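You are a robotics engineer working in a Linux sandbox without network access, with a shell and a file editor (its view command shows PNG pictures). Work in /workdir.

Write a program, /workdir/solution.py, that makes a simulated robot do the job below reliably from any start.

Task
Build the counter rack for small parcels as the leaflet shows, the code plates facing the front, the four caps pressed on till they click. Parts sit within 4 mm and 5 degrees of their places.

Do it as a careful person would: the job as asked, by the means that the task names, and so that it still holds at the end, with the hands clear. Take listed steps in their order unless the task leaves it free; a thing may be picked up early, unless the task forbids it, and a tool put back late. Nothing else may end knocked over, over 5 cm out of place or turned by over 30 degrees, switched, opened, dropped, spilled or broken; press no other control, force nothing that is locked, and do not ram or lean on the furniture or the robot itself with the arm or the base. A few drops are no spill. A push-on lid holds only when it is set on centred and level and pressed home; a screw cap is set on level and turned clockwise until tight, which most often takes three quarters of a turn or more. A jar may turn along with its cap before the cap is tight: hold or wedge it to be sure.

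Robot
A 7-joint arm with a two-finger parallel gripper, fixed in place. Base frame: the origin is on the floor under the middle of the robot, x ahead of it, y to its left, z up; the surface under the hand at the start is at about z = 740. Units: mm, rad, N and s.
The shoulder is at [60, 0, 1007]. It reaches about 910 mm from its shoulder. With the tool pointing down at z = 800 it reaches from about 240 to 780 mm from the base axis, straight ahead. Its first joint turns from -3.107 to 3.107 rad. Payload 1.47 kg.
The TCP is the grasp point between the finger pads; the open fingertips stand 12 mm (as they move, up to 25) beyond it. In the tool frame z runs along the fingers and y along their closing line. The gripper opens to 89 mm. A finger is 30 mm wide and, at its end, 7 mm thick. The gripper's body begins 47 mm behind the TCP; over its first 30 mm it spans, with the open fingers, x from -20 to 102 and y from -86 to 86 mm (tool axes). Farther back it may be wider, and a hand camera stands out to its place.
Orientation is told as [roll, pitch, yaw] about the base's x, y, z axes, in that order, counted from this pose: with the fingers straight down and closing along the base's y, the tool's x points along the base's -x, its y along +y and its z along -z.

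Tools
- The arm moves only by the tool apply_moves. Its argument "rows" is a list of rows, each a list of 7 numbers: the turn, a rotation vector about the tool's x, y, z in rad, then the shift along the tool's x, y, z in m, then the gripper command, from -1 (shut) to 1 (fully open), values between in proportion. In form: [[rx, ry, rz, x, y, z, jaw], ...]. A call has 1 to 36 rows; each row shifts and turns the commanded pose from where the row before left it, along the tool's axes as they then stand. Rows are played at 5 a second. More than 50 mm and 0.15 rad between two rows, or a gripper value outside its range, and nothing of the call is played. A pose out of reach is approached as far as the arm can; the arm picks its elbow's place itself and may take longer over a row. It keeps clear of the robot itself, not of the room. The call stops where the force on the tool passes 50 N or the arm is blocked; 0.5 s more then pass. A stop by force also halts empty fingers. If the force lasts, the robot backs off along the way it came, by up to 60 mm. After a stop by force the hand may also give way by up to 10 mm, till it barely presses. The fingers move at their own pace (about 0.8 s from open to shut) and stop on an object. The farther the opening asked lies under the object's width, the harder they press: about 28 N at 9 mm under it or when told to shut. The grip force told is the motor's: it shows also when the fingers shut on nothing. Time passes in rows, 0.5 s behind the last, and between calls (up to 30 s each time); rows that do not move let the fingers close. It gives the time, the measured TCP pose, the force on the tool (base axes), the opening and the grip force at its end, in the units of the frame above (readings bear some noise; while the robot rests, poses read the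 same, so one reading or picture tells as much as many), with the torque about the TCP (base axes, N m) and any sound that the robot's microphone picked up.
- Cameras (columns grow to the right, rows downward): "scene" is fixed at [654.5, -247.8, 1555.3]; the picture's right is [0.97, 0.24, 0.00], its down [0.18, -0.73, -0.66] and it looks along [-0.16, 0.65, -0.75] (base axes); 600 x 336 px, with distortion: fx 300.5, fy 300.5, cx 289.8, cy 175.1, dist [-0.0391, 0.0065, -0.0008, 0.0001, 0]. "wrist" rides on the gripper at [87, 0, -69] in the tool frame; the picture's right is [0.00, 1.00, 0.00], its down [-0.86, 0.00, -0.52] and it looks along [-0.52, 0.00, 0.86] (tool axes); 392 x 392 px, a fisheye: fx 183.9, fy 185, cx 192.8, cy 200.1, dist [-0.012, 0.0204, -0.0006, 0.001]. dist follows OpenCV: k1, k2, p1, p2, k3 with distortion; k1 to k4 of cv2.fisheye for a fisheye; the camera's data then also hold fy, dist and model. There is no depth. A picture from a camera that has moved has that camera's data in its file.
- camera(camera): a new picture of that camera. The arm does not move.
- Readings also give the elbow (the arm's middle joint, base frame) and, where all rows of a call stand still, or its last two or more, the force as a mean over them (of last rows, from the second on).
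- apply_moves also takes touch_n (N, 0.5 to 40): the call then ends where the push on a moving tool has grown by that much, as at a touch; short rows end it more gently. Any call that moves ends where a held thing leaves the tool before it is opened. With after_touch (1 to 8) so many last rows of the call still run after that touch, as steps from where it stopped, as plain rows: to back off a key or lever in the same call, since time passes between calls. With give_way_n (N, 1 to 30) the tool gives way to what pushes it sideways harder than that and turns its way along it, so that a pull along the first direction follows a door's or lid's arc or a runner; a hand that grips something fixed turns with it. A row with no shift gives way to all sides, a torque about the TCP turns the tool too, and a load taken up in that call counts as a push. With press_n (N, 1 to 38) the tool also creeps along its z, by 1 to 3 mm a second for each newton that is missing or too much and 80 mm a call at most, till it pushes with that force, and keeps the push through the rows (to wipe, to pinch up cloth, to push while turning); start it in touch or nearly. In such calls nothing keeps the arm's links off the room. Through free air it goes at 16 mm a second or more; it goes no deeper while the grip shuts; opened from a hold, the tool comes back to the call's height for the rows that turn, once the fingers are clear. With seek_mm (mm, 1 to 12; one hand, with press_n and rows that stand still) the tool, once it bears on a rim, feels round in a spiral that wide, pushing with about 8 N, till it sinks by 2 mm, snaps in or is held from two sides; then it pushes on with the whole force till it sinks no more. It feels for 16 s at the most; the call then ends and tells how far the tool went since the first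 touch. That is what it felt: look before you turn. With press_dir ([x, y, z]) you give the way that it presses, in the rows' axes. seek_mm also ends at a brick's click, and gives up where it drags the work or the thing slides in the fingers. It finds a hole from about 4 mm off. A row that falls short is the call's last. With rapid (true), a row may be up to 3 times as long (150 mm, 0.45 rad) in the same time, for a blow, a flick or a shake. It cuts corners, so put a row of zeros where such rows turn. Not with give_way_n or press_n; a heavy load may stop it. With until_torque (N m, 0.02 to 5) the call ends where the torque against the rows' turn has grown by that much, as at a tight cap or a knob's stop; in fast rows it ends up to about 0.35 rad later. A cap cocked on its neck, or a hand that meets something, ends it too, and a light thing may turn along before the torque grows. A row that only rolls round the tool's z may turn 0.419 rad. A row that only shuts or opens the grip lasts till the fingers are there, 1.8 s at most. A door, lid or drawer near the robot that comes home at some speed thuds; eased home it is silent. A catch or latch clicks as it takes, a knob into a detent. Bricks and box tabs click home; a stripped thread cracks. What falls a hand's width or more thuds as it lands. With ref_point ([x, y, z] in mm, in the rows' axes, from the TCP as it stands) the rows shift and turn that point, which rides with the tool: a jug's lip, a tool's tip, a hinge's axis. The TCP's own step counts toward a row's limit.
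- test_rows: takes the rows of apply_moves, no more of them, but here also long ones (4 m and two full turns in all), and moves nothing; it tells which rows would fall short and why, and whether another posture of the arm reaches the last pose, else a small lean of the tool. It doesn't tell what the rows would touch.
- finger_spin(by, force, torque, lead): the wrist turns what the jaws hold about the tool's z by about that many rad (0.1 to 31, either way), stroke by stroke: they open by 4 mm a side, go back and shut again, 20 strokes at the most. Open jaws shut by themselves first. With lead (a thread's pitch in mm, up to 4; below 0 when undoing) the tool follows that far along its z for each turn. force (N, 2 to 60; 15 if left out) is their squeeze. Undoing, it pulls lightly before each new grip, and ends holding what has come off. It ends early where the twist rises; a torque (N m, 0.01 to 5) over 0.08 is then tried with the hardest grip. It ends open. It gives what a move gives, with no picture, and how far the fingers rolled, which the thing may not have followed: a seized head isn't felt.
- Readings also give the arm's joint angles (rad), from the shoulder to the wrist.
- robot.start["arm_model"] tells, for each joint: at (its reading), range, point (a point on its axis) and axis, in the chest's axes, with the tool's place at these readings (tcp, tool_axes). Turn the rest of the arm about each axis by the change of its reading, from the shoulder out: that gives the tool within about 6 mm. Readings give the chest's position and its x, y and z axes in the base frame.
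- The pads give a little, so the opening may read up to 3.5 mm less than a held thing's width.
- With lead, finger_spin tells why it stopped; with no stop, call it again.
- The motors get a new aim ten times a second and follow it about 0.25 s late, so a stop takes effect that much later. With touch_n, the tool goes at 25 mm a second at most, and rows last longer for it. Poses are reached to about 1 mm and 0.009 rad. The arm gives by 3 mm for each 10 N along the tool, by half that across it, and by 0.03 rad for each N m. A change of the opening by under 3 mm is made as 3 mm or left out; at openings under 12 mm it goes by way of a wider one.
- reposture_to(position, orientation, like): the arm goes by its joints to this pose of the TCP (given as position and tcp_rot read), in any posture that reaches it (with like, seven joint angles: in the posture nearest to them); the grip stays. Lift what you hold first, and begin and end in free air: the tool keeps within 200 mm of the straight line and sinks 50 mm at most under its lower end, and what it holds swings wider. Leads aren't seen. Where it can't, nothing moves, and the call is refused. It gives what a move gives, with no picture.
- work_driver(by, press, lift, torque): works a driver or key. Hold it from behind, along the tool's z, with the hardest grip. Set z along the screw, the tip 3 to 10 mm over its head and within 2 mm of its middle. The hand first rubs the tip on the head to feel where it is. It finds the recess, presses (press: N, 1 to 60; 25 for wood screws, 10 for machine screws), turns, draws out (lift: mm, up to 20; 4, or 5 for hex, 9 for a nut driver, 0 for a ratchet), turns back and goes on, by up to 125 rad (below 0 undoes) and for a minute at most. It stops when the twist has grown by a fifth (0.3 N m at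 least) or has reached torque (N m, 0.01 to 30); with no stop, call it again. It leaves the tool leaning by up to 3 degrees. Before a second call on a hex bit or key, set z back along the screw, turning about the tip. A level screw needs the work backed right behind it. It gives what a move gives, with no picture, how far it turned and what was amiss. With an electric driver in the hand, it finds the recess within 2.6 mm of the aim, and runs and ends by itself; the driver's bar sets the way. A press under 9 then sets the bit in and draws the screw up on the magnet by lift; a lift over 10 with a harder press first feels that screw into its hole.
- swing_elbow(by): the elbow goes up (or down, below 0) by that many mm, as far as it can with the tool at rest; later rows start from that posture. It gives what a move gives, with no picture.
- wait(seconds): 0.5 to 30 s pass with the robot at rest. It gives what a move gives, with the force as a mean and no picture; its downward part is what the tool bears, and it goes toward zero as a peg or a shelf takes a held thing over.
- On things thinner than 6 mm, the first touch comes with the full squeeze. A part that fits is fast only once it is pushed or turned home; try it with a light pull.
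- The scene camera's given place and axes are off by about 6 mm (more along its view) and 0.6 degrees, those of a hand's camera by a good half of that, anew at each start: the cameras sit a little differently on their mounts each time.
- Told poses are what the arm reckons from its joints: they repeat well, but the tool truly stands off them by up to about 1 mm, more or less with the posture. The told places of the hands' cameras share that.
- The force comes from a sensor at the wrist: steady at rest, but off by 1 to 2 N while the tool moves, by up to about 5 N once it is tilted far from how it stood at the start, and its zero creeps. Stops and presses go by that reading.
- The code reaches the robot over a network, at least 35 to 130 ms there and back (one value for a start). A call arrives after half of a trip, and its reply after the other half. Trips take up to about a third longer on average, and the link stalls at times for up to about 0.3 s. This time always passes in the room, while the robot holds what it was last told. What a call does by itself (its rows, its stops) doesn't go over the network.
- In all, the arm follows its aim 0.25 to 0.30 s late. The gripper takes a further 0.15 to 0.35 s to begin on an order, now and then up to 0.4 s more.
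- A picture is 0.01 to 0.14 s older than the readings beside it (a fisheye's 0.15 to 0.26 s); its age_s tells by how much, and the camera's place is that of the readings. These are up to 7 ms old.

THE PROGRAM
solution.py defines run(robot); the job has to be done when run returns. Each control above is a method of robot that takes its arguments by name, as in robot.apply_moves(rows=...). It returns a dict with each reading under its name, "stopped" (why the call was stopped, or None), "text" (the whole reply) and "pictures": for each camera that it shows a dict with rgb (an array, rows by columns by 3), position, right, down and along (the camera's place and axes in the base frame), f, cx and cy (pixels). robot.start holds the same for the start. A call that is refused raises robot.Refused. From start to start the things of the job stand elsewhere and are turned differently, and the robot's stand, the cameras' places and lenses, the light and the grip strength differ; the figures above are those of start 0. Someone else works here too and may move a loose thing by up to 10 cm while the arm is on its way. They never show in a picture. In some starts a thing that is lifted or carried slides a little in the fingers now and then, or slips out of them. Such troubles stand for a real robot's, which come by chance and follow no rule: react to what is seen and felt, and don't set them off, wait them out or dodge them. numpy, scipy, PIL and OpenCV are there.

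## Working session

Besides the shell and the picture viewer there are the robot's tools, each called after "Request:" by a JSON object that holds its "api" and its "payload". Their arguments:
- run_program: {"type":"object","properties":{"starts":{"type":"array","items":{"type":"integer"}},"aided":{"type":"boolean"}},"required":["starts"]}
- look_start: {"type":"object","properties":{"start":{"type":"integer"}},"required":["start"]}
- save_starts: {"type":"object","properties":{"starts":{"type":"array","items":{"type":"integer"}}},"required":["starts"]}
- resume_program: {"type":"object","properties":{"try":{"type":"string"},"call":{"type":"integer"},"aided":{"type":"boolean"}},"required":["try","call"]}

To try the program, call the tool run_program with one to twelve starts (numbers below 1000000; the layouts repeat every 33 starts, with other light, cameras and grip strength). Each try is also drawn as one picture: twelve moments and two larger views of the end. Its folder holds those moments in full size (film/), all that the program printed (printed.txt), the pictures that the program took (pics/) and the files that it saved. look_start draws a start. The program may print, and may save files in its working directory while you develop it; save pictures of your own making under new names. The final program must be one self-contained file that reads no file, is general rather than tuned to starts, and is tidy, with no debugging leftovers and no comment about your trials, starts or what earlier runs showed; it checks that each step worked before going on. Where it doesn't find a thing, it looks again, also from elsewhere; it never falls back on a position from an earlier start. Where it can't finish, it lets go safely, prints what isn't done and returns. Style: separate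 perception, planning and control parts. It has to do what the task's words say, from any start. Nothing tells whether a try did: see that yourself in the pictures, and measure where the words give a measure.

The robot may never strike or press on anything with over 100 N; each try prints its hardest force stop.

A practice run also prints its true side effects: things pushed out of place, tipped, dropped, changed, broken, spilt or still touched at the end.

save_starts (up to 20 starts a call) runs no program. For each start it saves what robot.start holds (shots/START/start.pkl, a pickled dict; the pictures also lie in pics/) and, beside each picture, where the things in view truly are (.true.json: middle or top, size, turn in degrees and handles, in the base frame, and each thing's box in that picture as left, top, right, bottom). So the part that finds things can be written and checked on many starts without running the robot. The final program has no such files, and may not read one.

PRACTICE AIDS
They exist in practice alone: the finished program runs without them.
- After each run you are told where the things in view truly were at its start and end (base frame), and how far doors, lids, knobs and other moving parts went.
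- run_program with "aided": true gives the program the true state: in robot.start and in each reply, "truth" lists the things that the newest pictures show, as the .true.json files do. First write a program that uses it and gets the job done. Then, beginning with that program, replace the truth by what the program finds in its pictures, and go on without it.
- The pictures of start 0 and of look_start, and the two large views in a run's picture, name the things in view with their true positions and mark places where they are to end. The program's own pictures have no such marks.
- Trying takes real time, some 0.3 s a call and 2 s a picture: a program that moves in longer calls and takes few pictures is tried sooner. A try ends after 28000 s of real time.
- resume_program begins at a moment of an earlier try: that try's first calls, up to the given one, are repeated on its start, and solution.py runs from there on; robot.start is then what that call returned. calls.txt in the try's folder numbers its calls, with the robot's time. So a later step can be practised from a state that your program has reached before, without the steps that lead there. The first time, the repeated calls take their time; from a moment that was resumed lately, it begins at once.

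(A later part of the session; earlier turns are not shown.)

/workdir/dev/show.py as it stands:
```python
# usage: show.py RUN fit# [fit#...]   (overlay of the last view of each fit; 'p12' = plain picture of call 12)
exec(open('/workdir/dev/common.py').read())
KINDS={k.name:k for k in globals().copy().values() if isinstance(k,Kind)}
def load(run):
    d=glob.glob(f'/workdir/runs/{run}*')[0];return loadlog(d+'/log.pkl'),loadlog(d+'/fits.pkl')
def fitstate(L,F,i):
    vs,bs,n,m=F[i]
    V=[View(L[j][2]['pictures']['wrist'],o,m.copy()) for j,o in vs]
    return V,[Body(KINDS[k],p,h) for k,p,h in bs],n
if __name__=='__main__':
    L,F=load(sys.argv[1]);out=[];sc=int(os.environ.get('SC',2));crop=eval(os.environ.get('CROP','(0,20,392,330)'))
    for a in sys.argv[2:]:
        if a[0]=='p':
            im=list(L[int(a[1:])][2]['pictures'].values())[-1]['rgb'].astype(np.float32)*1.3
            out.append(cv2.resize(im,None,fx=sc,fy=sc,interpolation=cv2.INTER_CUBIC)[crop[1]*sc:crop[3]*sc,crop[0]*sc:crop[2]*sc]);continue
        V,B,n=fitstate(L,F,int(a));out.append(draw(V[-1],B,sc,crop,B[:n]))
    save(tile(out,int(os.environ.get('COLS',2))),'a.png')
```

```bash
cd /workdir; cat src/80_job.py
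```

```text
# ======================================================================================
# Control: the job
# ======================================================================================


class Trouble(Exception):
    """A step did not go as planned."""


class Job:
    """Builds the rack, step by step."""

    TURNS_PER_STEP = 24
    SURE_MERIT, FAIR_MERIT = 0.75, 0.5

    def __init__(self, robot):
        self.arm = Arm(robot)
        self.planner = Planner(Kinematics(robot.start))
        self.scene = Scene()
        self.layout = Layout(self.planner, self.scene)
        self.steps, self.strays = [], []
        self.held = self.grasp = None
        self.plates_read = self.parts_found = self.surveyed = False
        self.overviews = self.missed_grips = self.failed_puts = 0

    @property
    def base(self):
        return self.scene.of(BASE)[0]

    @property
    def open_steps(self):
        return [step for step in self.steps if not step.part]

    # ---- moving -------------------------------------------------------------------------

    def hand_points(self, sag=0.0):
        """Points all over the hand and what it holds, also as that would hang after a slide."""
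        points = hand_shape(round(max(self.arm.opening, self.arm.jaw))).skin
        if not self.held:
            return points
        held = apply(self.held.pose, self.held.shape.skin)
        return np.r_[points, held, held - sag * self.arm.aim[2, :3]]

    def let_go(self):
        """Notes that the held part no longer rides with the hand, and returns it."""
        part, self.held = self.held, None
        part.pose, part.held = self.arm.tool @ part.pose, False
        return part

    def feel(self, tools, **options):
        """Moves, and makes sure that the part is still in the hand; returns why the arm stopped, or None."""
        stopped = self.arm.follow(tools, **options)
        if self.held and (self.arm.opening < self.grasp.grip.width / 2 or "left the tool" in (stopped or "")):
            lost = self.let_go()
            self.scene.lose(lost)
            self.arm.set_jaw(self.grasp.opening)
            self.arm.follow([shifted(self.arm.aim, Z * 50)], step=12)
            raise Trouble(f"the {lost.kind.name} slipped out of the fingers")
        return stopped

    def move(self, tools, **options):
        stopped = self.feel(tools, **options)
        if stopped:
            raise Trouble(f"the arm was stopped: {stopped}")

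    def way_to(self, goal, room):
        """The poses that lead to the goal, or to that much room over it; if it can be, high enough for a part to slide."""
        for sag in (min(self.grasp.depth, 25), 0) if self.held else (0,):
            points = self.hand_points(sag)
            end = Relief(self.scene.bodies, room).lifted(goal, points, room) if room else goal
            legs = self.planner.route(self.arm.aim, end, self.scene.bodies, points, self.layout.room([]) if self.held else None)
            if legs is not None:
                return [tool for leg in legs for tool in leg + leg[-1:]]
        raise Trouble("there is no free way for the arm")

    def straighten(self):
        """Takes the hand up into free air, without turning it if it will not turn, and the arm into its usual posture."""
        arm, planner = self.arm, self.planner
        high = planner.tools([planner.state(arm.aim)[0], 460, 1090, np.pi, 0, 0])[0]
        for _ in range(3):
            if self.feel(self.way_to(high, 80)):
                self.feel([shifted(arm.aim, Z * max(0, 1130 - arm.aim[2, 3]))], step=20)
            if arm.tool[2, 3] > 1040:
                goal = shifted(high, Z * max(0, (arm.tool - high)[2, 3]))
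                return arm.take_posture(goal, planner.kinematics.solve([goal])[0][0])

    def travel(self, goal, room=None):
        """Goes to the goal; once more, from its usual posture, if the arm turns over or falls short on the way."""
        arm, stopped = self.arm, None
        for _ in range(2):
            if arm.elbow_aside and not arm.turned_over:
                arm.raise_elbow()
            if arm.turned_over or stopped:
                self.straighten()
            stopped = self.feel(self.way_to(goal, room))
            if stopped != OUT_OF_REACH and (stopped or not arm.turned_over):
                break
        if stopped:
            raise Trouble(f"the arm was stopped: {stopped}")

    def look_from(self, tool, room=None):
        self.travel(tool, room)
        return self.arm.look()

    def look_from_each(self, tools, room, least):
        """Pictures from as many of the poses as the arm can get to."""
        views = []
        for tool in tools:
            with contextlib.suppress(Trouble):
                views.append(self.look_from(tool, room))
        if len(views) < least:
            raise Trouble("the arm cannot get a view")
        return views

    def look_round(self, point, height):
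        """Pictures of a point from four sides, with the hand at least that high."""
        bearing, radius = self.planner.state(pose(point, FINGERS_DOWN))[:2]
        states = [[bearing, np.clip(radius, 320, 620), height, np.pi + yaw, 0, 0] for yaw in (-2.3, -0.8, 0.8, 2.3)]
        return self.look_from_each(self.planner.tools(states), 22, 2)

    def back_off(self):
        """Takes the hand, or what it holds, straight out of whatever it is near."""
        arm = self.arm
        if not self.held and self.grasp and arm.jaw == 0:
            arm.set_jaw(self.grasp.opening)
        way = Z if self.held else -arm.aim[:3, 2]
        lift = np.clip(8 - Relief(self.scene.bodies, 4).clearance(arm.aim, self.hand_points()), 0, 110 if self.held else 50)
        self.feel([shifted(arm.aim, way * lift)], step=10)

    # ---- finding ------------------------------------------------------------------------

    def overview(self):
        """Pictures straight down from an arc over the table; each overview takes another arc than the last."""
        radius, height, lead = ((500, 1150, 0), (560, 1140, -8), (460, 1170, -16))[self.overviews % 3]
        self.overviews += 1
        bearings = np.radians(np.array([-28, 2, 32, 60, 88]) + lead)
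        if self.planner.kinematics.bearing(self.arm.aim) > bearings[2]:
            bearings = bearings[::-1]
        tools = self.planner.tools([[bearing, radius, height, np.pi / 2, 0.54, 0] for bearing in bearings])
        return self.look_from_each(tools @ pose(-CAMERA_MOUNT[:3, 3]), None, 4)

    def survey(self):
        """Finds everything on the table afresh."""
        scene = self.scene
        if not self.held:
            self.arm.jaw = MAX_OPENING
        views = self.overview()
        if not self.steps:
            for kind in scene.find_holders(TopMap(views)):
                raise Trouble(f"the {kind.name} was not found")
            views += self.calibrate(views)
            self.steps = leaflet_steps(self.base)
        top = TopMap(views, scene.table)
        scene.confirm_holders(top)
        if not self.plates_read:
            self.read_plates()
        if self.parts_found:
            scene.confirm_loose(top)
        else:
            scene.find_parts(top)
        self.parts_found = True
        for kind in scene.missing() if not self.held else ():
            self.hunt(kind, top)

    def calibrate(self, overview):
        """Looks at the base from all round to learn the camera's mount and which side is the front."""
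        base, around = self.base, self.scene.without(self.base)
        views = self.look_round(base.middle, 860)
        calibrate(views + nearest_views(overview, base), around, base)
        sides = [Body(BASE, base.pose @ side) for side in (np.eye(4), HALF_TURN)]
        base.pose = max(sides, key=lambda side: fit(views, around, [Freedom([side], STANDING)])[0]).pose
        calibrate(views + nearest_views(overview, base), around, base)
        if min(fit([view], around, [Freedom([Body(BASE, base.pose)], SETTLED)])[0] for view in views) < GOOD_SHARE:
            self.arm.mount[:] = 0
            raise Trouble("the base is not where it was seen")
        return views

    def read_plates(self):
        """Looks at the faces of the code plates in the tray."""
        tray = self.scene.of(TRAY)[0]
        tools = [tray.pose @ flat_pose(0, TRAY_POCKETS[0][1], 130, yaw) @ pose(rotation=FINGERS_DOWN)
                 for yaw in (QUARTER, -QUARTER)]
        view = self.look_from(tools[self.planner.strain(tools).argmin()])
        if not (self.scene.track([view], tray) and self.scene.read_plates(view, tray)):
            raise Trouble("the code plates were not made out")
        self.plates_read = True

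    def hunt(self, kind, top):
        """Looks for a part that may lie anywhere and anyhow, till a find is sure; else it takes the likeliest."""
        merit, part = 0, None
        for find in self.finds(kind, top):
            merit, part = max((merit, part), find, key=lambda entry: entry[0])
            if merit > self.SURE_MERIT:
                break
        if merit > self.FAIR_MERIT:
            self.scene.bodies.append(part)
            self.strays.append(part)

    def likely_poses(self, kind, top):
        """Where a part may well be: in a holder, in its place, under where it was last, or on a patch of its colour."""
        places = self.layout.holder_places(Body(kind, np.eye(4))) + self.open_steps[:1]
        poses = [place.target for place in places if place.kind is kind]
        if kind in self.scene.last_seen:
            poses += self.layout.landings(self.scene.last_seen[kind])
        return poses + [at for lie in kind.lies for _, at in top.candidates(kind, kind.lying(lie), 2, self.scene.bodies)]

    def finds(self, kind, top):
        """Examines the places where a part seems to be: as seen from afar first, then from over where it was last."""
        scene, overview, views = self.scene, top.views, top.views
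        last, likely, tried = scene.last_seen.get(kind, self.base), self.likely_poses(kind, top), []
        for radius in (220, 2000):
            for merit, guess in Hunt(views, kind, scene.bodies, scene.table).parts(last.middle, radius, likely)[:6]:
                if merit > 0.3 and all(np.linalg.norm(guess.middle - spot) > 40 for spot in tried):
                    tried.append(guess.middle)
                    yield self.examine(guess, last, overview, likely)
            views = overview + self.look_round(last.middle, 1010) if radius < 2000 else views

    def examine(self, guess, last, overview, likely):
        """Looks at a guessed part from all round; returns the merit and the part as it is then found."""
        scene = self.scene
        scene.bodies.append(guess)
        try:
            views = self.look_round(guess.middle, guess.middle[2] + 95)
        finally:
            scene.bodies.remove(guess)
        hunt = Hunt(views + nearest_views(overview, guess), guess.kind, scene.bodies, scene.table)
        found = hunt.parts(guess.middle, guess.shape.size / 2 + 20, likely + [guess.pose])
        return hunt.right_way_round(found[0][1], last) if found else (0, None)

    # ---- taking a part ------------------------------------------------------------------

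    def plan(self, part, goal):
        """The grasp for the next move of a part to its goal; a part that defies the fingers is slid elsewhere first."""
        grasp = self.layout.next_grasp(part, goal, goal in self.steps)[1]
        if (grasp is None or self.missed_grips > 2) and goal in self.steps and part.carrier is None:
            stroke, self.missed_grips = self.layout.stroke(part), 0
            if stroke:
                self.slide(part, *stroke)
                self.doubt(part, "had to be slid")
        if grasp is None:
            raise Trouble(f"the {part.kind.name} cannot be gripped where it is")
        return grasp

    def slide(self, part, tool, shift):
        """Draws a part along under the shut fingertips."""
        arm = self.arm
        arm.jaw, self.grasp = 0, None
        self.travel(tool @ pose(-Z * Planner.HOVER))
        self.move([tool @ pose(-Z * 10)], step=15)
        arm.follow([tool @ pose(Z * 8)], step=3, touch_n=2)
        start = arm.tool
        arm.follow([shifted(arm.aim, shift)], step=4, press_n=3, press_dir=(-arm.aim[2, :3]).tolist(), touch_n=12)
        part.pose = shifted(part.pose, (arm.tool - start)[:3, 3] * [1, 1, 0])
        arm.aim = arm.tool
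        arm.follow([arm.aim @ pose(-Z * Planner.HOVER)], step=12)

    def approach(self, part, goal):
        """Brings the open hand over the part and looks at it from there."""
        for _ in range(3):
            self.grasp, before = self.plan(part, goal), part.pose
            self.arm.jaw = self.grasp.opening
            view = self.look_from(self.grasp.withdrawn(part.pose, Planner.HOVER))
            if not self.scene.track([view], part):
                self.doubt(part, "is not where it was seen")
            if part.kind in KIT:
                weigh_flips([view], self.scene.bodies, part)
            distance, angle = gap(before, part.pose)
            if distance < 5 and angle < 0.06:
                return
        self.doubt(part, "does not keep still")

    def doubt(self, part, what):
        """Gives up what was known of a part, so that it is looked for anew."""
        if part.kind in KIT:
            self.scene.lose(part)
        raise Trouble(f"the {part.kind.name} {what}")

    def grip(self, part, goal):
        """Shuts the fingers on the part; at the edges of a flat one they first feel for what it lies on."""
        self.approach(part, goal)
        arm, grasp, width = self.arm, self.grasp, self.grasp.grip.width
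        tool = part.pose @ grasp.tool
        self.move([grasp.withdrawn(part.pose, 8)], step=20)
        free = not arm.follow([tool], step=5, touch_n=5) or gap(arm.tool, tool)[0] < 3.5
        if free and grasp.grip.on_edges:
            growth = fingertip_reach(width) - fingertip_reach(grasp.opening)
            slope = abs(tool[2, 1]) * (grasp.opening - width) / 2
            arm.follow([tool @ pose(Z * (growth + 4 - slope))], step=1, touch_n=3)
            arm.follow([arm.aim @ pose(Z * (slope - growth))], step=2)
        if free:
            arm.set_jaw(0)
        if not (free and max(width - 4, width / 2) < arm.opening < width + 2.5):
            self.planner.failures.append(tool)
            self.missed_grips += 1
            arm.set_jaw(grasp.opening)
            arm.follow([grasp.withdrawn(part.pose, 25)], step=10)
            self.doubt(part, "did not come between the fingers")

    def take(self, part, goal):
        """Grips and lifts the part, and sets it back if it is caught or slides to the fingertips."""
        arm = self.arm
        self.grip(part, goal)
        lift = self.planner.rise(part.shape, part.pose, Relief(self.scene.without(part), 8)) + 4
        start = arm.aim
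        part.pose = self.grasp.hold = self.grasp.between_pads(inverse(arm.tool) @ part.pose)
        part.held, part.carrier, self.held = True, None, part
        self.missed_grips = self.failed_puts = 0
        self.strays.append(part)
        caught = self.feel([shifted(start, Z * lift)], step=12, touch_n=10)
        slid = refine_held(arm.look(), self.scene.bodies, part, self.grasp)
        if caught or slid > 3 and bite_of(part, self.grasp, -arm.tool[2, :3]) < 6:
            self.planner.failures += [start] * bool(caught)
            self.feel([start], step=5, touch_n=4)
            self.release(self.grasp.opening)
            self.doubt(part, "was caught" if caught else "slid in the fingers")

    def release(self, opening):
        """Opens the fingers and draws them back."""
        arm, grasp = self.arm, self.grasp
        if self.held:
            self.let_go()
        arm.set_jaw(opening)
        self.move([arm.aim @ pose(-Z * (grasp.depth + 25) / np.cos(grasp.tilt))], step=15)

    # ---- putting a part in a place ------------------------------------------------------

    def align(self, place, views):
        """Fits the holder and the held part in the pictures; returns the tool pose that seats the part."""
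        part, bodies = self.held, self.scene.bodies
        if place.holder and not self.scene.track(views, place.holder, STANDING):
            raise Trouble(f"the {place.holder.kind.name} is not where it was seen")
        if place.supports:
            fit(views, bodies, [Freedom([support.part], SEATED) for support in place.supports])
        refine_held(views[-1], bodies, part, self.grasp)
        return place.target @ self.grasp.symmetry @ inverse(part.pose)

    def put(self, place):
        """Brings the held part over a place by sight and lowers it by feel."""
        arm, part = self.arm, self.held
        seat = place.target @ self.grasp.symmetry
        goal, rise = seat @ inverse(part.pose), self.planner.rise(part.shape, seat, Relief(self.scene.bodies, 8))
        aside = goal[:3, 1] * -np.sign(goal[:2, 1] @ goal[:2, 3]) * 30
        views = [self.look_from(shifted(goal, Z * rise + aside), 12)]
        goal = self.align(place, views)
        self.move([shifted(goal, Z * max(rise, arm.aim[2, 3] - goal[2, 3]))], step=15)
        for offset in ((0, 0), (0, 0), (0, 1.2), (0, -1.2), (1.5, 0), (-1.5, 0)):
            self.feel([shifted(goal, Z * (place.entry + 6))], step=5, touch_n=4)
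            goal = self.align(place, views + [arm.look()]) @ pose((*offset, 0))
            self.feel([shifted(goal, Z * (place.entry + 4))], step=5, touch_n=4)
            if self.lower(place, goal) or not place.holder:
                return
            self.move([shifted(arm.aim, Z * max(4, goal[2, 3] + place.entry + 6 - arm.aim[2, 3]))], step=10)
        if place in self.steps:
            raise Trouble(f"the {part.kind.name} does not go into its place")
        self.lower(place, goal)

    def lower(self, place, goal):
        """Lowers the held part by feel; returns whether it went in, allowing for a slide in the fingers."""
        arm = self.arm
        arm.heard = ""
        for force, pace in ((3, 4), (12, 2)):
            self.feel([shifted(goal, -Z * 7)], step=pace, touch_n=force)
            height = arm.tool[2, 3] - goal[2, 3]
            if height < 2 or height > place.entry - 1.5:
                break
        inside = height < np.clip(place.entry - 3, 3.5, max(3.5, self.grasp.depth))
        if inside and place.kind is CAP and place.holder and "snap" not in arm.heard:
            self.feel([shifted(goal, -Z * 25)], step=2, touch_n=22)
        return inside

    def check(self, place, part):
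        """Looks whether the part that was let go sits in its place."""
        part.pose, view = place.target @ self.grasp.symmetry, self.arm.look()
        if place in self.steps:
            rack = Freedom([self.base] + self.scene.load(self.base), SETTLED)
            seen = fit([view], self.scene.bodies, [Freedom([part], SEATED), rack])[0] > 0.3 and place.holds(part)
        else:
            part.carrier = place.holder if lean_of(part.pose) < 0.1 else None
            seen = self.scene.track([view], part)
        if not seen:
            self.doubt(part, "does not sit where it was put")
        if part.leads[1:].min() < 0.5:
            weigh_flips(self.look_round(part.middle, part.middle[2] + 95), self.scene.bodies, part)

    def deliver(self):
        """Leaves the held part in the place that its grasp leads to."""
        part, place = self.held, self.grasp.place
        self.failed_puts += 1
        self.put(place)
        self.release(self.grasp.release)
        self.check(place, part)

    def park(self):
        """Leaves the held part wherever it can rest, to be looked at anew."""
        part, rests = self.held, self.layout.rests(Body(self.held.kind, self.arm.tool @ self.held.pose))
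        self.planner.redirect(self.grasp, rests, self.scene.bodies)
        self.deliver()
        self.doubt(part, "was put by")

    def press(self, step, cap):
        """Presses a cap that sits on its post with the shut fingertips, till it clicks or proves to be home."""
        arm = self.arm
        self.grasp = grasp = self.planner.grasp(cap, CAP_TOP, step, self.scene.bodies)[1]
        if grasp is None:
            raise Trouble("the cap cannot be reached")
        arm.jaw, arm.heard, home = 0, "", step.target @ step.nearest_symmetry(cap)
        self.travel(grasp.withdrawn(home, 20))
        self.feel([shifted(home @ grasp.tool, Z * 12), shifted(home @ grasp.tool, -Z * 15)], step=2, touch_n=24)
        height = (arm.tool - home @ grasp.tool)[2, 3]
        self.move([shifted(arm.aim, Z * 30)], step=10)
        if "snap" not in arm.heard and abs(height) > 2:
            self.doubt(cap, "does not click home")

    # ---- making room --------------------------------------------------------------------

    def set_aside(self, part, seat, later):
        """Moves a part to a free place, if there is one, from which it can be taken to its seat when its turn comes."""
        place = self.layout.free_place(part, seat, later)
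        if place:
            self.take(part, place)
            self.deliver()

    def make_room(self):
        """Draws the base into easy reach, and sets aside what would be out of reach when its turn comes."""
        base = self.base
        at, blocking = self.layout.base_place(base)
        goal = Place(BASE, None, at)
        if at is not base.pose and self.planner.grasp(base, BASE.grips, goal, self.scene.bodies)[1]:
            for part in blocking:
                self.set_aside(part, *self.layout.turns(self.steps, base, at)[part])
            self.grip(base, goal)
            self.move([self.arm.aim, shifted(self.arm.aim, np.r_[(at - base.pose)[:2, 3], 0])], step=4)
            self.scene.move(base, at)
            self.release(self.grasp.release)
            if not self.scene.track([self.arm.look()], base):
                raise Trouble("the base is not where it was drawn")
        for part in self.layout.turns(self.steps, base, base.pose):
            seat, later = self.layout.turns(self.steps, base, base.pose)[part]
            if part.kind is not self.open_steps[0].kind and self.layout.awkward(part, seat, later):
                self.set_aside(part, seat, later)

    # ---- the whole job ------------------------------------------------------------------

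    def choose(self, step):
        """The part for a step: one that has been handled or has strayed, or else the easiest to take."""
        spare = [part for part in self.scene.of(step.kind) if part.carrier is not self.base]
        if not spare or step.kind in self.scene.missing() and step.kind in self.scene.last_seen:
            raise Trouble(f"a {step.kind.name} was not found")
        strays = [part for part in spare if part in self.strays]
        return strays[-1] if strays else min(
            spare, key=lambda part: np.linalg.norm(part.middle - self.base.middle) / 500
            + self.planner.grasp(part, part.kind.grips, step, self.scene.bodies)[0])

    def advance(self, step):
        """Makes one move towards a step; the step is done when its part sits in its place."""
        part = self.held or self.choose(step)
        self.arm.heard = ""
        if self.held and self.failed_puts > 1:
            self.park()
        elif self.held or not step.holds(part):
            if not self.held:
                self.take(part, step)
            self.deliver()
        if part.kind is step.kind and step.holds(part):
            if part.kind is CAP and "snap" not in self.arm.heard:
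                self.press(step, part)
            step.part, step.symmetry, part.carrier = part, step.nearest_symmetry(part), self.base

    def build(self):
        """Works through the steps; after any trouble it backs off, looks at everything again and goes on."""
        turns = collections.Counter()
        while (self.open_steps or not self.steps) and turns[len(self.open_steps)] < self.TURNS_PER_STEP:
            turns[len(self.open_steps)] += 1
            try:
                if not self.surveyed:
                    self.back_off()
                    self.survey()
                    if not self.held:
                        self.make_room()
                    self.surveyed = True
                self.advance(self.open_steps[0])
            except (Trouble, self.arm.robot.Refused) as trouble:
                print(f"Looking again: {trouble}.")
                self.surveyed = False

    def finish(self):
        """Leaves the hand empty and clear of the rack, and tells how far the job got."""
        for action in (self.back_off, lambda: self.held and self.park(), self.set_down, self.back_off,
                       lambda: self.travel(self.planner.tools([0.7, 380, 1080, np.pi, 0, 0])[0])):
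            with contextlib.suppress(Trouble, self.arm.robot.Refused):
                action()
        if self.steps and not self.open_steps:
            print("The rack is built.")
        else:
            print("Not fitted: " + (", ".join(step.kind.name for step in self.open_steps) or "any part") + ".")

    def set_down(self):
        """Lowers what the hand still holds onto whatever is under it, and lets go."""
        if self.held:
            self.feel([shifted(self.arm.aim, Z * (TABLE_Z - self.arm.aim[2, 3]))], step=5, touch_n=4)
            self.release(self.grasp.opening)


def run(robot):
    job = Job(robot)
    job.build()
    job.finish()
```

```bash
cd /workdir; cat src/65_layout.py src/70_arm.py; cat dev/t_c.py; cat dev/drop.py
```

```text
# ======================================================================================
# Planning: room on the table
# ======================================================================================


class Layout:
    """Decides whether the base and the loose parts can stay where they are, where else they can go, and how."""

    FARTHEST_POST, NEAREST_POST = 706.0, 280.0
    EASY_COST = 11.0

    def __init__(self, planner, scene):
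        self.planner, self.scene, self.random = planner, scene, np.random.default_rng(0)

    def radii(self, points):
        return np.linalg.norm(points[..., :2] - self.planner.kinematics.shoulder[:2], axis=-1)

    def room(self, bodies):
        """A function that tells how far points are from the bodies and from the table's edge."""
        step = int(TopMap.CELL / Relief.CELL)
        free = (Relief(bodies, 0).top[::step, ::step] <= TABLE_Z) & (self.scene.table > 0)
        distance = cv2.distanceTransform(free.astype(np.uint8), cv2.DIST_L2, 5) * TopMap.CELL
        return functools.partial(map_at, distance)

    def base_place(self, base):
        """The nearest pose for the base with all its posts in easy reach, and the parts that lie in its way."""
        posts = np.array([(i * POST_X, j * POST_Y, 0) for i, j in CORNERS])

        def in_reach(at, margin):
            radii = self.radii(apply(at, posts))
            return radii.max() < self.FARTHEST_POST - margin and radii.min() > self.NEAREST_POST + margin

        if in_reach(base.pose, 0):
            return base.pose, []
        loose, foot = self.scene.loose(), base.shape.skin[base.shape.skin[:, 2] == 0]
        room = self.room(self.scene.without(base, *self.scene.load(base), *loose))
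        spare = min(10, room(apply(base.pose, foot)).min())
        options = []
        for shift in itertools.product(range(-140, 141, 7), range(-140, 141, 7), [0]):
            at = shifted(base.pose, shift)
            if in_reach(at, 10) and room(apply(at, foot)).min() >= spare:
                local = [apply(inverse(at), apply(part.pose, part.shape.skin))[:, :2] for part in loose]
                blocking = [part for part, points in zip(loose, local)
                            if (np.abs(points) < base.shape.high[:2] + 8).all(1).any()]
                options.append((np.linalg.norm(shift) + 60 * len(blocking), at, blocking))
        return min(options, key=lambda option: option[0])[1:] if options else (base.pose, [])

    def turns(self, steps, base, at):
        """For each loose part, its seat and the bodies that will stand about when its turn comes."""
        bodies, turns = self.scene.without(base) + [Body(BASE, at)], {}
        spare = [body for body in bodies if body.carrier is not base]
        for step in steps:
            part = next((body for body in spare if body.kind is step.kind), None)
            if step.part is None and part is not None:
                if part.carrier is None:
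                    turns[part] = Place(step.kind, None, at @ step.seat), bodies
                spare.remove(part)
                bodies = [body for body in bodies if body is not part] + [Body(step.kind, at @ step.seat)]
        return turns

    def awkward(self, part, seat, later):
        return self.planner.grasp(part, part.kind.grips, seat, later)[1] is None

    def table_places(self, part, bodies, count=14):
        """Roomy places on the table in easy reach, for each way in which the part can lie."""
        room = self.room([body for body in bodies if body is not part])
        spots = np.stack(np.meshgrid(*(np.arange(low, low + size, 20) for low, size in zip(MAP_CORNER, MAP_SIZE)), [0]), -1)
        spots = spots.reshape(-1, 3)
        spots = spots[(room(spots) > 25) & (self.radii(spots) > 300) & (self.radii(spots) < 700)]
        remote = np.linalg.norm((spots - part.middle)[:, :2], axis=1) / 20 + np.abs(self.radii(spots) - 480) / 10
        places = []
        for lie in part.kind.lies:
            options, chosen = [], []
            for rotation in turn(np.outer(np.arange(24) * np.pi / 12, Z)) @ lie:
                rest = part.kind.lying(rotation)
                spare = room(spots[:, None] + apply(rest, part.shape.skin[::3])).min(1)
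                options += [(cost, shifted(rest @ pose(part.shape.middle), spot))
                            for cost, spot in zip((remote - np.minimum(spare, 60))[spare > 14], spots[spare > 14])]
            for _, at in sorted(options, key=lambda option: option[0]):
                if len(chosen) < count and all(np.dot(gap(at, other), (1 / 70, 1.5)) > 1 for other in chosen):
                    chosen.append(at)
            places += [Place(part.kind, None, at @ pose(-part.shape.middle)) for at in chosen]
        return places

    def holder_places(self, part):
        """The free slots, pockets and sockets that take the part; a divider can also stand on either end."""
        tray, stand, depth = self.scene.of(TRAY)[0], self.scene.of(STAND)[0], TRAY_TOP - TRAY_DECK
        places = []
        if part.kind is DIVIDER:
            stances = [np.eye(4)] + [pose((0, 23 * side, 50), turn(X * QUARTER * side)) for side in (-1, 1)]
            places = [Place(DIVIDER, tray, seat @ stance, depth) for _, seat in CONTENTS[TRAY] for stance in stances]
        elif part.kind is POST:
            places = [Place(POST, stand, seat, STAND_TOP - STAND_DECK) for _, seat in CONTENTS[STAND]]
        elif part.kind in (GREEN_PLATE, PURPLE_PLATE):
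            places = [Place(part.kind, tray, flat_pose(x, y, TRAY_DECK, yaw), depth)
                      for x, y in TRAY_POCKETS for yaw in (0, np.pi)]
        relief = Relief([body for body in self.scene.without(part) if body.kind in KIT], 4)
        return [place for place in places if relief.clearance(place.target, part.shape.skin) > 0]

    def landings(self, part):
        """The poses of a part that has fallen straight down, or nearly so, without turning over."""
        relief, foot = Relief(self.scene.bodies, 0), np.r_[part.middle[:2], apply(part.pose, part.shape.corners)[..., 2].min()]
        steps = [np.array([x, y, 0]) for x in (0, -9, 9) for y in (0, -9, 9)]
        return [shifted(part.pose, step - Z * max(0.0, relief.heights(foot + step))) for step in steps]

    def rests(self, part):
        return self.holder_places(part) + self.table_places(part, self.scene.bodies)

    def next_grasp(self, part, goal, by_rests):
        """The cost and the grasp for a part's next move: to its goal, or to a rest on the way there."""
        kind, bodies = part.kind, self.scene.bodies
        cost, grasp = self.planner.grasp(part, kind.grips, goal, bodies)
        if cost < self.EASY_COST:
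            return cost, grasp
        return self.planner.grasp(part, kind.grips + kind.handles, goal, bodies, self.rests(part) if by_rests else ())

    def stroke(self, part):
        """The tool pose and the shift that slide a hemmed-in part furthest into the open, or None."""
        others, points = self.scene.without(part), apply(part.pose, part.shape.skin)
        level, near, tight = Relief(others, 0, ceiling=points[:, 2].max()), Relief(others, 14), Relief(others, 2)
        on_table, options = self.room([]), []
        for way in turn(np.outer(np.arange(24) * np.pi / 12, Z)) @ unit(part.length * [1, 1, 0] + 1e-6):
            jammed = 0
            for distance in range(5, 125, 5):
                moved = points + way * distance
                jammed = max(jammed, (level.heights(moved) < -2).mean())
                if on_table(moved).min() < min(20, on_table(points).min()):
                    break
                if distance % 20 == 0:
                    hemmed = ((map_at(near.top, moved) > TABLE_Z) & (near.heights(moved) < 4)).mean()
                    options.append((hemmed + 5 * jammed + distance / 500 + self.random.uniform(0, 0.1), way * distance))
        for _, shift in sorted(options, key=lambda option: option[0])[:40]:
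            tool = self.planner.fingertip(part, shift, tight)
            if tool is not None:
                return tool, shift
        return None

    def free_place(self, part, seat, later):
        """A place on the table that the part can be taken to now, and to its seat from later; None: there is none."""
        others = [body for body in later if body is not part]
        for place in self.table_places(part, others + self.scene.bodies, 20):
            if (lean_of(place.seat) < 0.1 and not self.awkward(Body(part.kind, place.seat), seat, others)
                    and self.planner.grasp(part, part.kind.grips + part.kind.handles, place, self.scene.bodies)[1]):
                return place
        return None

# ======================================================================================
# Control: the arm and the hand
# ======================================================================================

OUT_OF_REACH = "out of reach"


class Arm:
    """Moves the tool through poses and takes pictures, all in the frame of the wrist camera."""

    def __init__(self, robot):
        self.robot = robot
        self.reading = robot.start
        self.mount = np.zeros(6)
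        self.offsets = []
        self.heard = ""
        self.jaw = self.opening
        self.view_of(robot.start["pictures"]["wrist"])
        self.aim = self.tool

    @property
    def offset(self):
        """From the arm's own reckoning to the one that goes with its pictures."""
        return np.median(self.offsets[-9:], axis=0)

    @property
    def tool(self):
        rotation = Rotation.from_euler("xyz", self.reading["tcp_rot"]).as_matrix() @ FINGERS_DOWN
        return pose(self.reading["position"] + self.offset, rotation)

    @property
    def opening(self):
        return self.reading["grip_width"]

    @property
    def elbow_aside(self):
        return abs(self.reading["joint angles"][2]) > 1.0

    @property
    def turned_over(self):
        """Whether the shoulder or the wrist is in its mirror posture, which is near their ends and reckons worse."""
        return abs(self.reading["joint angles"][2]) > 1.4 or abs(self.reading["joint angles"][4]) > 2.3

    @property
    def force(self):
        return np.array(self.reading.get("mean force", self.reading["force"]))

    def view_of(self, picture):
        view = View(picture, self.opening, self.mount)
        self.offsets.append(view.tool[:3, 3] - self.reading["position"])
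        return view

    def look(self):
        before = self.offset
        view = self.view_of(self.robot.camera(camera="wrist")["pictures"]["wrist"])
        self.aim = shifted(self.aim, self.offset - before)
        return view

    def note(self, reply):
        self.reading = reply
        self.heard += " " + str(reply.get("heard", ""))
        return reply["stopped"]

    def raise_elbow(self):
        self.note(self.robot.swing_elbow(by=200))
        self.aim = self.tool

    def take_posture(self, tool, joints):
        """Goes by the joints to a tool pose, in the posture that is nearest to these angles."""
        angles = Rotation.from_matrix(tool[:3, :3] @ FINGERS_DOWN).as_euler("xyz")
        self.note(self.robot.reposture_to(position=(tool[:3, 3] - self.offset).tolist(), orientation=angles.tolist(),
                                          like=joints.tolist()))
        self.aim = self.tool

    def follow(self, tools, step=45.0, rest=1, **options):
        """Goes through the poses, at most `step` mm a row; returns why it stopped, or None."""
        path = [self.aim]
        for tool in tools:
            start = path[-1]
            distance, angle = gap(start, tool)
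            count = int(np.ceil(max(distance / step, angle / 0.14, 1e-6)))
            path += [between(start, tool, (k + 1) / count) for k in range(count)]
        path += [path[-1]] * rest
        for first in range(0, len(path) - 1, 36):
            leg = path[first:first + 37]
            twists = [twist_between(a, b) for a, b in zip(leg, leg[1:])]
            jaw = float(np.clip(2 * self.jaw / MAX_OPENING - 1, -1, 1))
            rows = [[*twist[3:].tolist(), *(twist[:3] / 1000).tolist(), jaw] for twist in twists]
            stopped = self.note(self.robot.apply_moves(rows=rows, **options))
            if stopped or OUT_OF_REACH in self.reading["text"]:
                self.aim = self.tool
                return stopped or OUT_OF_REACH
            self.aim = between(leg[-1], self.tool, 0.4 if np.linalg.norm(self.force) < 2 else 0)
        return None

    def set_jaw(self, opening):
        self.jaw = opening
        self.follow([], rest=5)

src=open('/workdir/dev/t_route.py').read();exec(src[:src.rindex("if __name__")])
f=int([l for l in open('runs/035_start9/log.txt') if l.startswith('[170') and 'held' in l][0].split('#')[1].split()[0])
L,B,v,P=held_state('035_start9',f);part=B[0];held=apply(part.pose,part.shape.skin)
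base=[b for b in B if b.kind is BASE][0];step=[s for s in leaflet_steps(base) if s.kind is part.kind][2]
for y in part.kind.symmetries:
  for sag in (25,0):
    pts=np.r_[hand_shape(16).skin,held,held-sag*v.tool[2,:3]]
    seat=base.pose@step.seat@y;g=shifted(seat@inverse(part.pose),Z*P.rise(part.shape,seat,Relief(B,8)))
    aside=g[:3,1]*-np.sign(g[:2,1]@g[:2,3])*30;e=Relief(B,12).lifted(shifted(g,aside),pts,12)
    r=P.route(v.tool,e,B,pts);print(sag,P.state(v.tool).round(2).tolist(),r and [P.state(l[-1]).round(2)[:4].tolist() for l in r])

# ---- forced drops (practice only) ----
_DROP=globals().get('_DROP',dict(p=0.35,kinds=None,seed=0))
_D=dict(armed=False,seen=set())
_travel=Job.travel
def _trav(s,goal,room=None):
    n=len(s.open_steps)
    if s.held and s.grasp.place in s.steps and n not in _D['seen']:
        _D['seen'].add(n)
        rng=_D.setdefault('rng',np.random.default_rng(int(abs(s.base.pose[0,3])/7)+_DROP['seed']))
        if rng.random()<_DROP['p'] and (not _DROP['kinds'] or any(k in s.held.kind.name for k in _DROP['kinds'])):_D['armed']=True
    try:return _travel(s,goal,room)
    finally:_D['armed']=False
Job.travel=_trav
_ga=_Rec.__getattr__
def _ga2(s,name):
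    f=_ga(s,name)
    if name!='apply_moves' or not _D['armed']:return f
    def call(rows,**kw):
        _D['armed']=False;j=_G['job'];k=int(_D['rng'].integers(0,max(1,len(rows)-3)))
        rows=[list(r) for r in rows[:k+3]]
        for r in rows[k:]:r[6]=float(np.clip(2*(j.grasp.grip.width+10)/89-1,-1,1))
        f(rows=rows,**kw);r=dict(f(rows=[[0]*6+[rows[-1][6]]]*2+[[0]*6+[-1]]*5))
        r['stopped']='the held thing left the tool';_p('FORCED DROP',j.held.kind.name,np.array(r['position']))
        return r
    return call
_Rec.__getattr__=_ga2
```

```bash
cd /workdir; ls -d runs/* 2>/dev/null | tail -3; ls | head -50; cat dev/ev.sh dev/lg.sh; cat dev/dbg.py
```

```text
runs/035_start7
runs/035_start8
runs/035_start9
dev
pics
runs
shots
solution.py
src
src_v1
start0
#!/bin/bash
# events of a run, repeated lines folded
grep -E "TROUBLE|EXAMINED|FORCED|POSTURE|GRASP.*(table|tray|stand)|SEATED|hunt#.* r (220|2000)" /workdir/runs/$1/log.txt | sed -E 's/ +/ /g; s/\[ /[/g; s/\. / /g; s/\.\]/]/g; s/(SEATED [a-z ]+).*/\1/; s/(hunt#[^;]*);.*/\1/; s/POSTURE.*/POSTURE/; s/^\[([0-9]+) [0-9]+\]/\1/' | awk -v a=${2:-0} -v b=${3:-99999} '$1>=a&&$1<=b' | grep -vE "${X:-zzzz}" | cut -c1-${W:-150}
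#!/bin/bash
# usage: lg.sh RUN [from call] [to call]
awk -v a=${2:-0} -v b=${3:-99999} '{ if (substr($0,1,1)=="[") {c=substr($0,2,4)+0}; if (c>=a && c<=b) print }' /workdir/runs/$1*/log.txt | sed -E "s/follow \{'step': ([0-9.]+), 'touch_n': ([0-9.]+)\} stop:/T\2/; s/the force on the tool[^(]*//; s/-0\.0/0/g; s/ 0\.0/ 0/g; s/\(0\.0/(0/g; s/  +/ /g" | grep -v '^ *\(File\|\^\|~\|Traceback\)' | cut -c1-${W:-150}


# ---- development hooks ----
import pickle as _pickle, traceback as _tb, time as _time
_pr=print
def print(*a):
    _LOG.append('PRINT '+' '.join(map(str,a)))
np.set_printoptions(precision=1,suppress=True,linewidth=200)
_LOG=[];_FITS=[];_G={}
def _p(*a):
    _LOG.append(f"[{len(_G['rec'].log)-1:3d} {_G['job'].arm.reading.get('clock',0):5.0f}] "+' '.join(str(x) for x in a))
class _Rec:
    def __init__(s,robot):
        s._r=robot;s.start=dict(robot.start);s.Refused=robot.Refused
        if 'wrist' not in s.start.get('pictures',{}):s.start['pictures']=robot.camera(camera='wrist')['pictures']
        s.log=[('start',{},s.start)]
    def __getattr__(s,name):
        f=getattr(s._r,name)
        def call(**kw):
            r=f(**kw);s.log.append((name,kw,r));return r
        return call
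def _tw(t): return '('+' '.join(f'{v:.1f}' for v in t[:3])+' | '+' '.join(f'{v:.1f}' for v in np.degrees(t[3:]))+')'
_fit=fit
def fit(views,scene,freedoms,*a,**k):
    r=_fit(views,scene,freedoms,*a,**k)
    if _G.get('verbose'):
        _FITS.append(([(v.index,round(v.opening)) for v in views],[(b.kind.name,b.pose,b.held) for b in list(dict.fromkeys([b for f in freedoms for b in f.bodies]+list(scene)))],sum(len(f.bodies) for f in freedoms),views[0].mount.copy()))
        _p(f'  fit#{len(_FITS)-1}',*[f"{f.bodies[0].kind.name}{'*'*f.bodies[0].held} {s:.2f} {_tw(f.twist)};" for f,s in zip(freedoms,r)])
    return r
_vi=View.__init__
def _vinit(s,picture,opening,mount):
    _vi(s,picture,opening,mount);s.index=len(_G['rec'].log)-1;s.opening=opening
View.__init__=_vinit
_follow=Arm.follow
def _fol(s,tools,**k):
    r=_follow(s,tools,**k)
    if _G.get('verbose') and (r or 'touch_n' in k):
        _p('  follow',k,'stop:',str(r)[11:17]+str(r)[19:40] if r else None,'left',_tw(twist_between(tools[-1],s.tool)) if len(tools) else '','F',s.force,'w',s.opening,s.reading.get('heard',''))
    return r
Arm.follow=_fol
def _wrap(cls,name,after):
    f=getattr(cls,name)
    def g(s,*a,**k):
        r=f(s,*a,**k);after(s,r,*a,**k);return r
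    setattr(cls,name,g)
def _aft_survey(s,r):
    _G['verbose']=True
    if s.overviews==1:_p('mount',_tw(s.arm.mount),'offset',s.arm.offset)
    _p('SURVEY',*[f"{b.kind.name[:7]} {b.middle[0]:.0f},{b.middle[1]:.0f},{b.middle[2]:.0f} {np.degrees(yaw_of(b.pose)):.0f}/{np.degrees(lean_of(b.pose)):.0f};" for b in s.scene.bodies if b.carrier is None or 'plate' in b.kind.name])
_wrap(Job,'survey',_aft_survey)
def _pl(p): return 'step' if p in _G['job'].steps else (p.holder.kind.name if p.holder else 'table')+str(np.round(p.target[:3,3]))+' up'+str(np.round(p.target[2,:3],1))
def _aft_approach(s,r,part,goal):
    g=s.grasp;t=part.pose@g.tool
    _p('GRASP',part.kind.name,'at',g.grip.at[:3,3],'out',g.grip.at[:3,2],'w',g.grip.width,'tilt',round(np.degrees(g.tilt)),'slant',round(np.degrees(np.arccos(-t[2,2]))),'depth',round(g.depth,1),'open',g.opening,'->',_pl(g.place))
_wrap(Job,'approach',_aft_approach)
_wrap(Job,'take',lambda s,r,*a,**k:_p('TOOK',s.held.kind.name,'w',s.arm.opening,'F',s.arm.force,'q',np.array(s.arm.reading['joint angles'])[[2,6]]))
_wrap(Job,'lower',lambda s,r,step,goal:_p('LOWER',step.kind.name,r,'height %.1f'%(s.arm.tool[2,3]-goal[2,3]),'q',np.array(s.arm.reading['joint angles'])[[2,6]],s.arm.heard.strip()))
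_STATES={};_HUNTS=[]
def _state(s):
    B=s.scene.bodies;ix=lambda b:None if b is None else B.index(b)
    return dict(bodies=[(b.kind.name,b.pose,ix(b.carrier)) for b in B],leads=[b.leads.copy() for b in B],steps=[(ix(t.part),t.symmetry) for t in s.steps],mount=s.arm.mount.copy(),offsets=s.arm.offsets[-9:],table=np.packbits(s.scene.table),shape=s.scene.table.shape,last={k.name:v.pose for k,v in s.scene.last_seen.items()},strays=[ix(b) for b in s.strays if b in B],surveyed=s.surveyed)
def _aft_adv(s,r,step):
    if step.part:_p('SEATED',step.kind.name,_tw(twist_between(s.base.pose@step.seat,step.part.pose@inverse(step.symmetry))))
    _STATES[len(_G['rec'].log)-1]=_state(s)
_wrap(Job,'advance',_aft_adv)
_wrap(Job,'back_off',lambda s,r:s.parts_found and not s.held and _STATES.__setitem__(len(_G['rec'].log)-1,_state(s)))
_wrap(Job,'set_aside',lambda s,r,part,*a:_p('SET ASIDE',part.kind.name,part.middle))
_wrap(Job,'press',lambda s,r,*a:_p('PRESSED',s.arm.heard))
_wrap(Arm,'raise_elbow',lambda s,r:_p('ELBOW',np.array(s.reading['joint angles'])[2]))
_wrap(Arm,'take_posture',lambda s,r,t,j:(_p('POSTURE',np.array(s.reading['joint angles']),s.reading['stopped']),_G.setdefault('troubles',[]).append('posture')))
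def _hb(e): return f"{e[0]:.2f} {e[1].middle.round()} up{e[1].pose[:3,2]}"
def _aft_parts(h,r,around,radius,likely):
    _HUNTS.append(dict(views=[(v.index,round(v.opening)) for v in h.views],kind=h.kind.name,bodies=[(b.kind.name,b.pose,b.held) for b in h.bodies],mount=h.views[0].mount.copy(),table=np.packbits(_G['job'].scene.table),around=around,radius=radius,likely=likely,found=[(m,b.pose) for m,b in r]))
    _p(f'  hunt#{len(_HUNTS)-1}',h.kind.name,'r',round(radius),'; '.join(_hb(e) for e in r[:3]))
_wrap(Hunt,'parts',_aft_parts)
_wrap(Hunt,'right_way_round',lambda h,r,p,last:(_HUNTS[-1].update(final=r[1].pose,last=last.pose),_p('  EXAMINED',_hb(r))))
_wf=weigh_flips
def weigh_flips(views,scene,part):
    b,l=part.pose,part.leads.copy();_wf(views,scene,part)
    if l[1:].min()<3:_p('  flips',part.kind.name,np.round(l[1:],2).tolist(),'->',np.round(part.leads[1:],2).tolist(),'FLIPPED'*bool(gap(b,part.pose)[1]>1))
_rh=refine_held
def refine_held(view,scene,part,grasp):
    v=_G.get('verbose');_G['verbose']=False;b=grasp.hold
    r=_rh(view,scene,part,grasp);_G['verbose']=v
    _FITS.append(([(view.index,round(view.opening))],[(b.kind.name,b.pose,b.held) for b in list(dict.fromkeys([part]+list(scene)))],1,view.mount.copy()))
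    _p(f'  fit#{len(_FITS)-1} held',part.kind.name,'SLID' if abs(r)>3 else 'slid','%.1f'%r,'tell %.2f'%telling_share(view,scene,part,unit(-view.tool[2,:3]*[1,0,1])),_tw(twist_between(b@grasp.pads,part.pose@grasp.pads)))
    if abs(r)>3:_G.setdefault('troubles',[]).append(f'slid {part.kind.name} {r:.0f}')
    return r
_sv=Job.survey
def _surv(s):
    _G['verbose']=False
    try:_sv(s)
    finally:_G['verbose']=True
Job.survey=_surv
_ti=Trouble.__init__
def _tinit(s,*a):
    _ti(s,*a);_p('TROUBLE',*a);_G.setdefault('troubles',[]).append(str(a[0])[4:44])
Trouble.__init__=_tinit
_ji=Job.__init__
def _jinit(s,robot):
    _G['job']=s;_ji(s,robot)
    if _G.get('resume'):
        S=_G['resume'];K={k.name:k for k in globals().copy().values() if isinstance(k,Kind)}
        B=s.scene.bodies=[Body(K[n],p) for n,p,_ in S['bodies']]
        for b,(_,_,c) in zip(B,S['bodies']):b.carrier=None if c is None else B[c]
        for b,l in zip(B,S.get('leads',[])):b.leads=l
        s.steps=leaflet_steps(s.base);s.scene.last_seen={K[k]:Body(K[k],v if v.ndim==2 else pose(v)) for k,v in S['last'].items()};s.strays=[B[i] for i in S['strays']]
        for t,(i,y) in zip(s.steps,S['steps']):t.part,t.symmetry=(None if i is None else B[i]),y
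        s.arm.mount[:]=S['mount'];s.arm.offsets=list(S['offsets']);s.arm.aim=s.arm.tool
        s.scene.table=np.unpackbits(S['table'])[:np.prod(S['shape'])].reshape(S['shape'])
        s.parts_found=s.plates_read=True;s.surveyed=S['surveyed'];_G['verbose']=True
Job.__init__=_jinit
_run=run
def run(robot):
    _G['rec']=rec=_Rec(robot);t=_time.process_time()
    try: _run(rec)
    except Exception as e:
        _LOG.append(_tb.format_exc());_pr('EXC',repr(e)[:200])
    j=_G['job']
    _pr('seated',sum(bool(s.part) for s in j.steps),'calls',len(rec.log),'cpu',round(_time.process_time()-t),'troubles',[f'{k[:34]}*{v}' for k,v in collections.Counter(_G.get('troubles',[])).items()][:12])
    open('log.txt','w').write('\n'.join(_LOG)+'\n')
    _pickle.dump(rec.log,open('log.pkl','wb'));_pickle.dump(_FITS,open('fits.pkl','wb'));_pickle.dump(_STATES,open('states.pkl','wb'));_pickle.dump(_HUNTS,open('hunts.pkl','wb'))
```

```bash
cd /workdir; cat dev/t_route.py | head -30; W=200 dev/lg.sh 035_start9 160 176 | tail -22
```

```text
# usage: t_route.py RUN fit# call -> state with the held part
exec(open('/workdir/dev/show.py').read().split("if __name__")[0])
def held_state(r,f):
    d=glob.glob(f'/workdir/runs/{r}*')[0];L=loadlog(d+'/log.pkl');V,B,n,m=loadlog(d+'/fits.pkl')[f]
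    B=[Body(KINDS[k],p,h) for k,p,h in B];v=View(L[V[0][0]][2]['pictures']['wrist'],V[0][1],m)
    return L,B,v,Planner(Kinematics(L[0][2]))
if __name__=='__main__':
    L,B,v,P=held_state(sys.argv[1],int(sys.argv[2]));part=B[0]
    base=[b for b in B if b.kind is BASE][0];step=[s for s in leaflet_steps(base) if s.kind is part.kind][0]
    pts=np.r_[hand_shape(8).skin,apply(part.pose,part.shape.skin)]
    print('start',P.state(v.tool).round(2).tolist(),P.kinematics.solve([v.tool])[2],[Relief(B,m).clearance(v.tool,pts) for m in (0,4,8,12)])
    s=P.state(v.tool)
    for h in range(860,1160,35):
        row=[]
        for inward in (0,25,50,110,180):
            t=P.tools(np.r_[s[0],s[1]-inward,h,s[3:]]);row.append('%4.0f/%4.0f'%(P.kinematics.solve(t)[2][0],Relief(B,4).clearance(t,pts)))
        print(h,row)
    for y in part.kind.symmetries:
        seat=base.pose@step.seat@y;g=shifted(seat@inverse(part.pose),Z*P.rise(part.shape,seat,Relief(B,8)))
        aside=g[:3,1]*-np.sign(g[:2,1]@g[:2,3])*30;e=Relief(B,12).lifted(shifted(g,aside),pts,12)
        print('goal',P.state(g).round(2).tolist(),P.state(e).round(2).tolist(),P.kinematics.solve([g,e])[2],P.kinematics.solve([g,e])[0][:,6],P.route(v.tool,e,B,pts) is not None)
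[160 379] T3 row 10(0.1 0 -7.9 | 0.1 -0.1 0.3) F [0.5 0.9 0.4] w 16.0 
[160 379] LOWER post True height 0.9 q [0.2 0.2] 
[163 383] fit#43 post 0.59 (0 -0.1 0.1 | 0 0 0); base 0.78 (0.2 0 0 | 0 0 0);
[163 383] SEATED post (-0.2 0 0.1 | 0 0 0.1)
[165 385] fit#44 post 0.60 (-0.1 0.5 0 | -0.2 0 0.1);
[165 385] GRASP post at [ 0. 0. 175.] out [0. 0. 1.] w 16 tilt 10 slant 10 depth 48 open 38 -> step
[167 390] T5 None left (0.5 0.2 -0.6 | 0.2 0 0) F [-0.3 0.4 0.1] w 38.1 
[169 394] T10 None left (-0.1 0.4 0 | 0.1 0 0) F [-0.3 0.6 -1. ] w 16.0 
[170 394] fit#45 held post slid -0.7 tell 0.57 (-0.2 -0.1 -0.7 | 0 0.1 0)
[170 394] TOOK post w 16.0 F [-0.3 0.6 -1. ] q [0.2 0.3]
[172 394] FORCED DROP post [ 394.7 190.4 1083.7]
[172 406] follow {} stop: ing le the tool left (-123.7 -39.7 -132.1 | -0.3 0 0) F [-0.6 0.9 -0.2] w 0 thud
[174 410] TROUBLE the post slipped out of the fingers
PRINT Looking again: the post slipped out of the fingers.
```

```bash
cd /workdir; X="POSTURE" W=170 dev/ev.sh 035_start1 560 930 | head -70
```

```text
567 SEATED cap 
587 SEATED cap 
596 FORCED DROP cap [609.8 375 1035.4]
598 TROUBLE the cap slipped out of the fingers
609 hunt#15 cap r 220 0.91 [708 280 758] up[0.6 -0.8 0 ]
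617 EXAMINED 1.11 [707 280 756] up[-0.6 0.8 0 ]
622 TROUBLE the cap had to be slid
633 hunt#17 cap r 220 0.84 [719 289 758] up[0.6 -0.8 -0 ]
641 EXAMINED 1.17 [720 289 755] up[-0.7 0.7 0 ]
646 TROUBLE the cap had to be slid
657 hunt#19 cap r 220 0.91 [741 309 757] up[-0.7 0.7 -0 ]
665 EXAMINED 1.15 [741 309 756] up[-0.7 0.7 0 ]
670 TROUBLE the cap had to be slid
681 hunt#21 cap r 220 0.96 [756 323 759] up[0.7 -0.7 -0 ]
689 EXAMINED 1.21 [759 324 751] up[-0.7 0.7 0 ]
691 GRASP cap at [0 11.5 7.2] out [0 1 0] w 14.5 tilt 20 slant 20 depth 15 open 36 -> table[517 168 752] up[0 1 0]
746 TROUBLE the cap does not go into its place
791 TROUBLE the cap does not go into its place
812 TROUBLE the cap was put by
823 hunt#23 cap r 220 1.02 [250 433 754] up[0 -1 0]
831 EXAMINED 1.27 [249 432 752] up[-0 -1 -0]
872 TROUBLE the cap does not go into its place
916 TROUBLE the cap does not go into its place
928 TROUBLE the cap was put by
```

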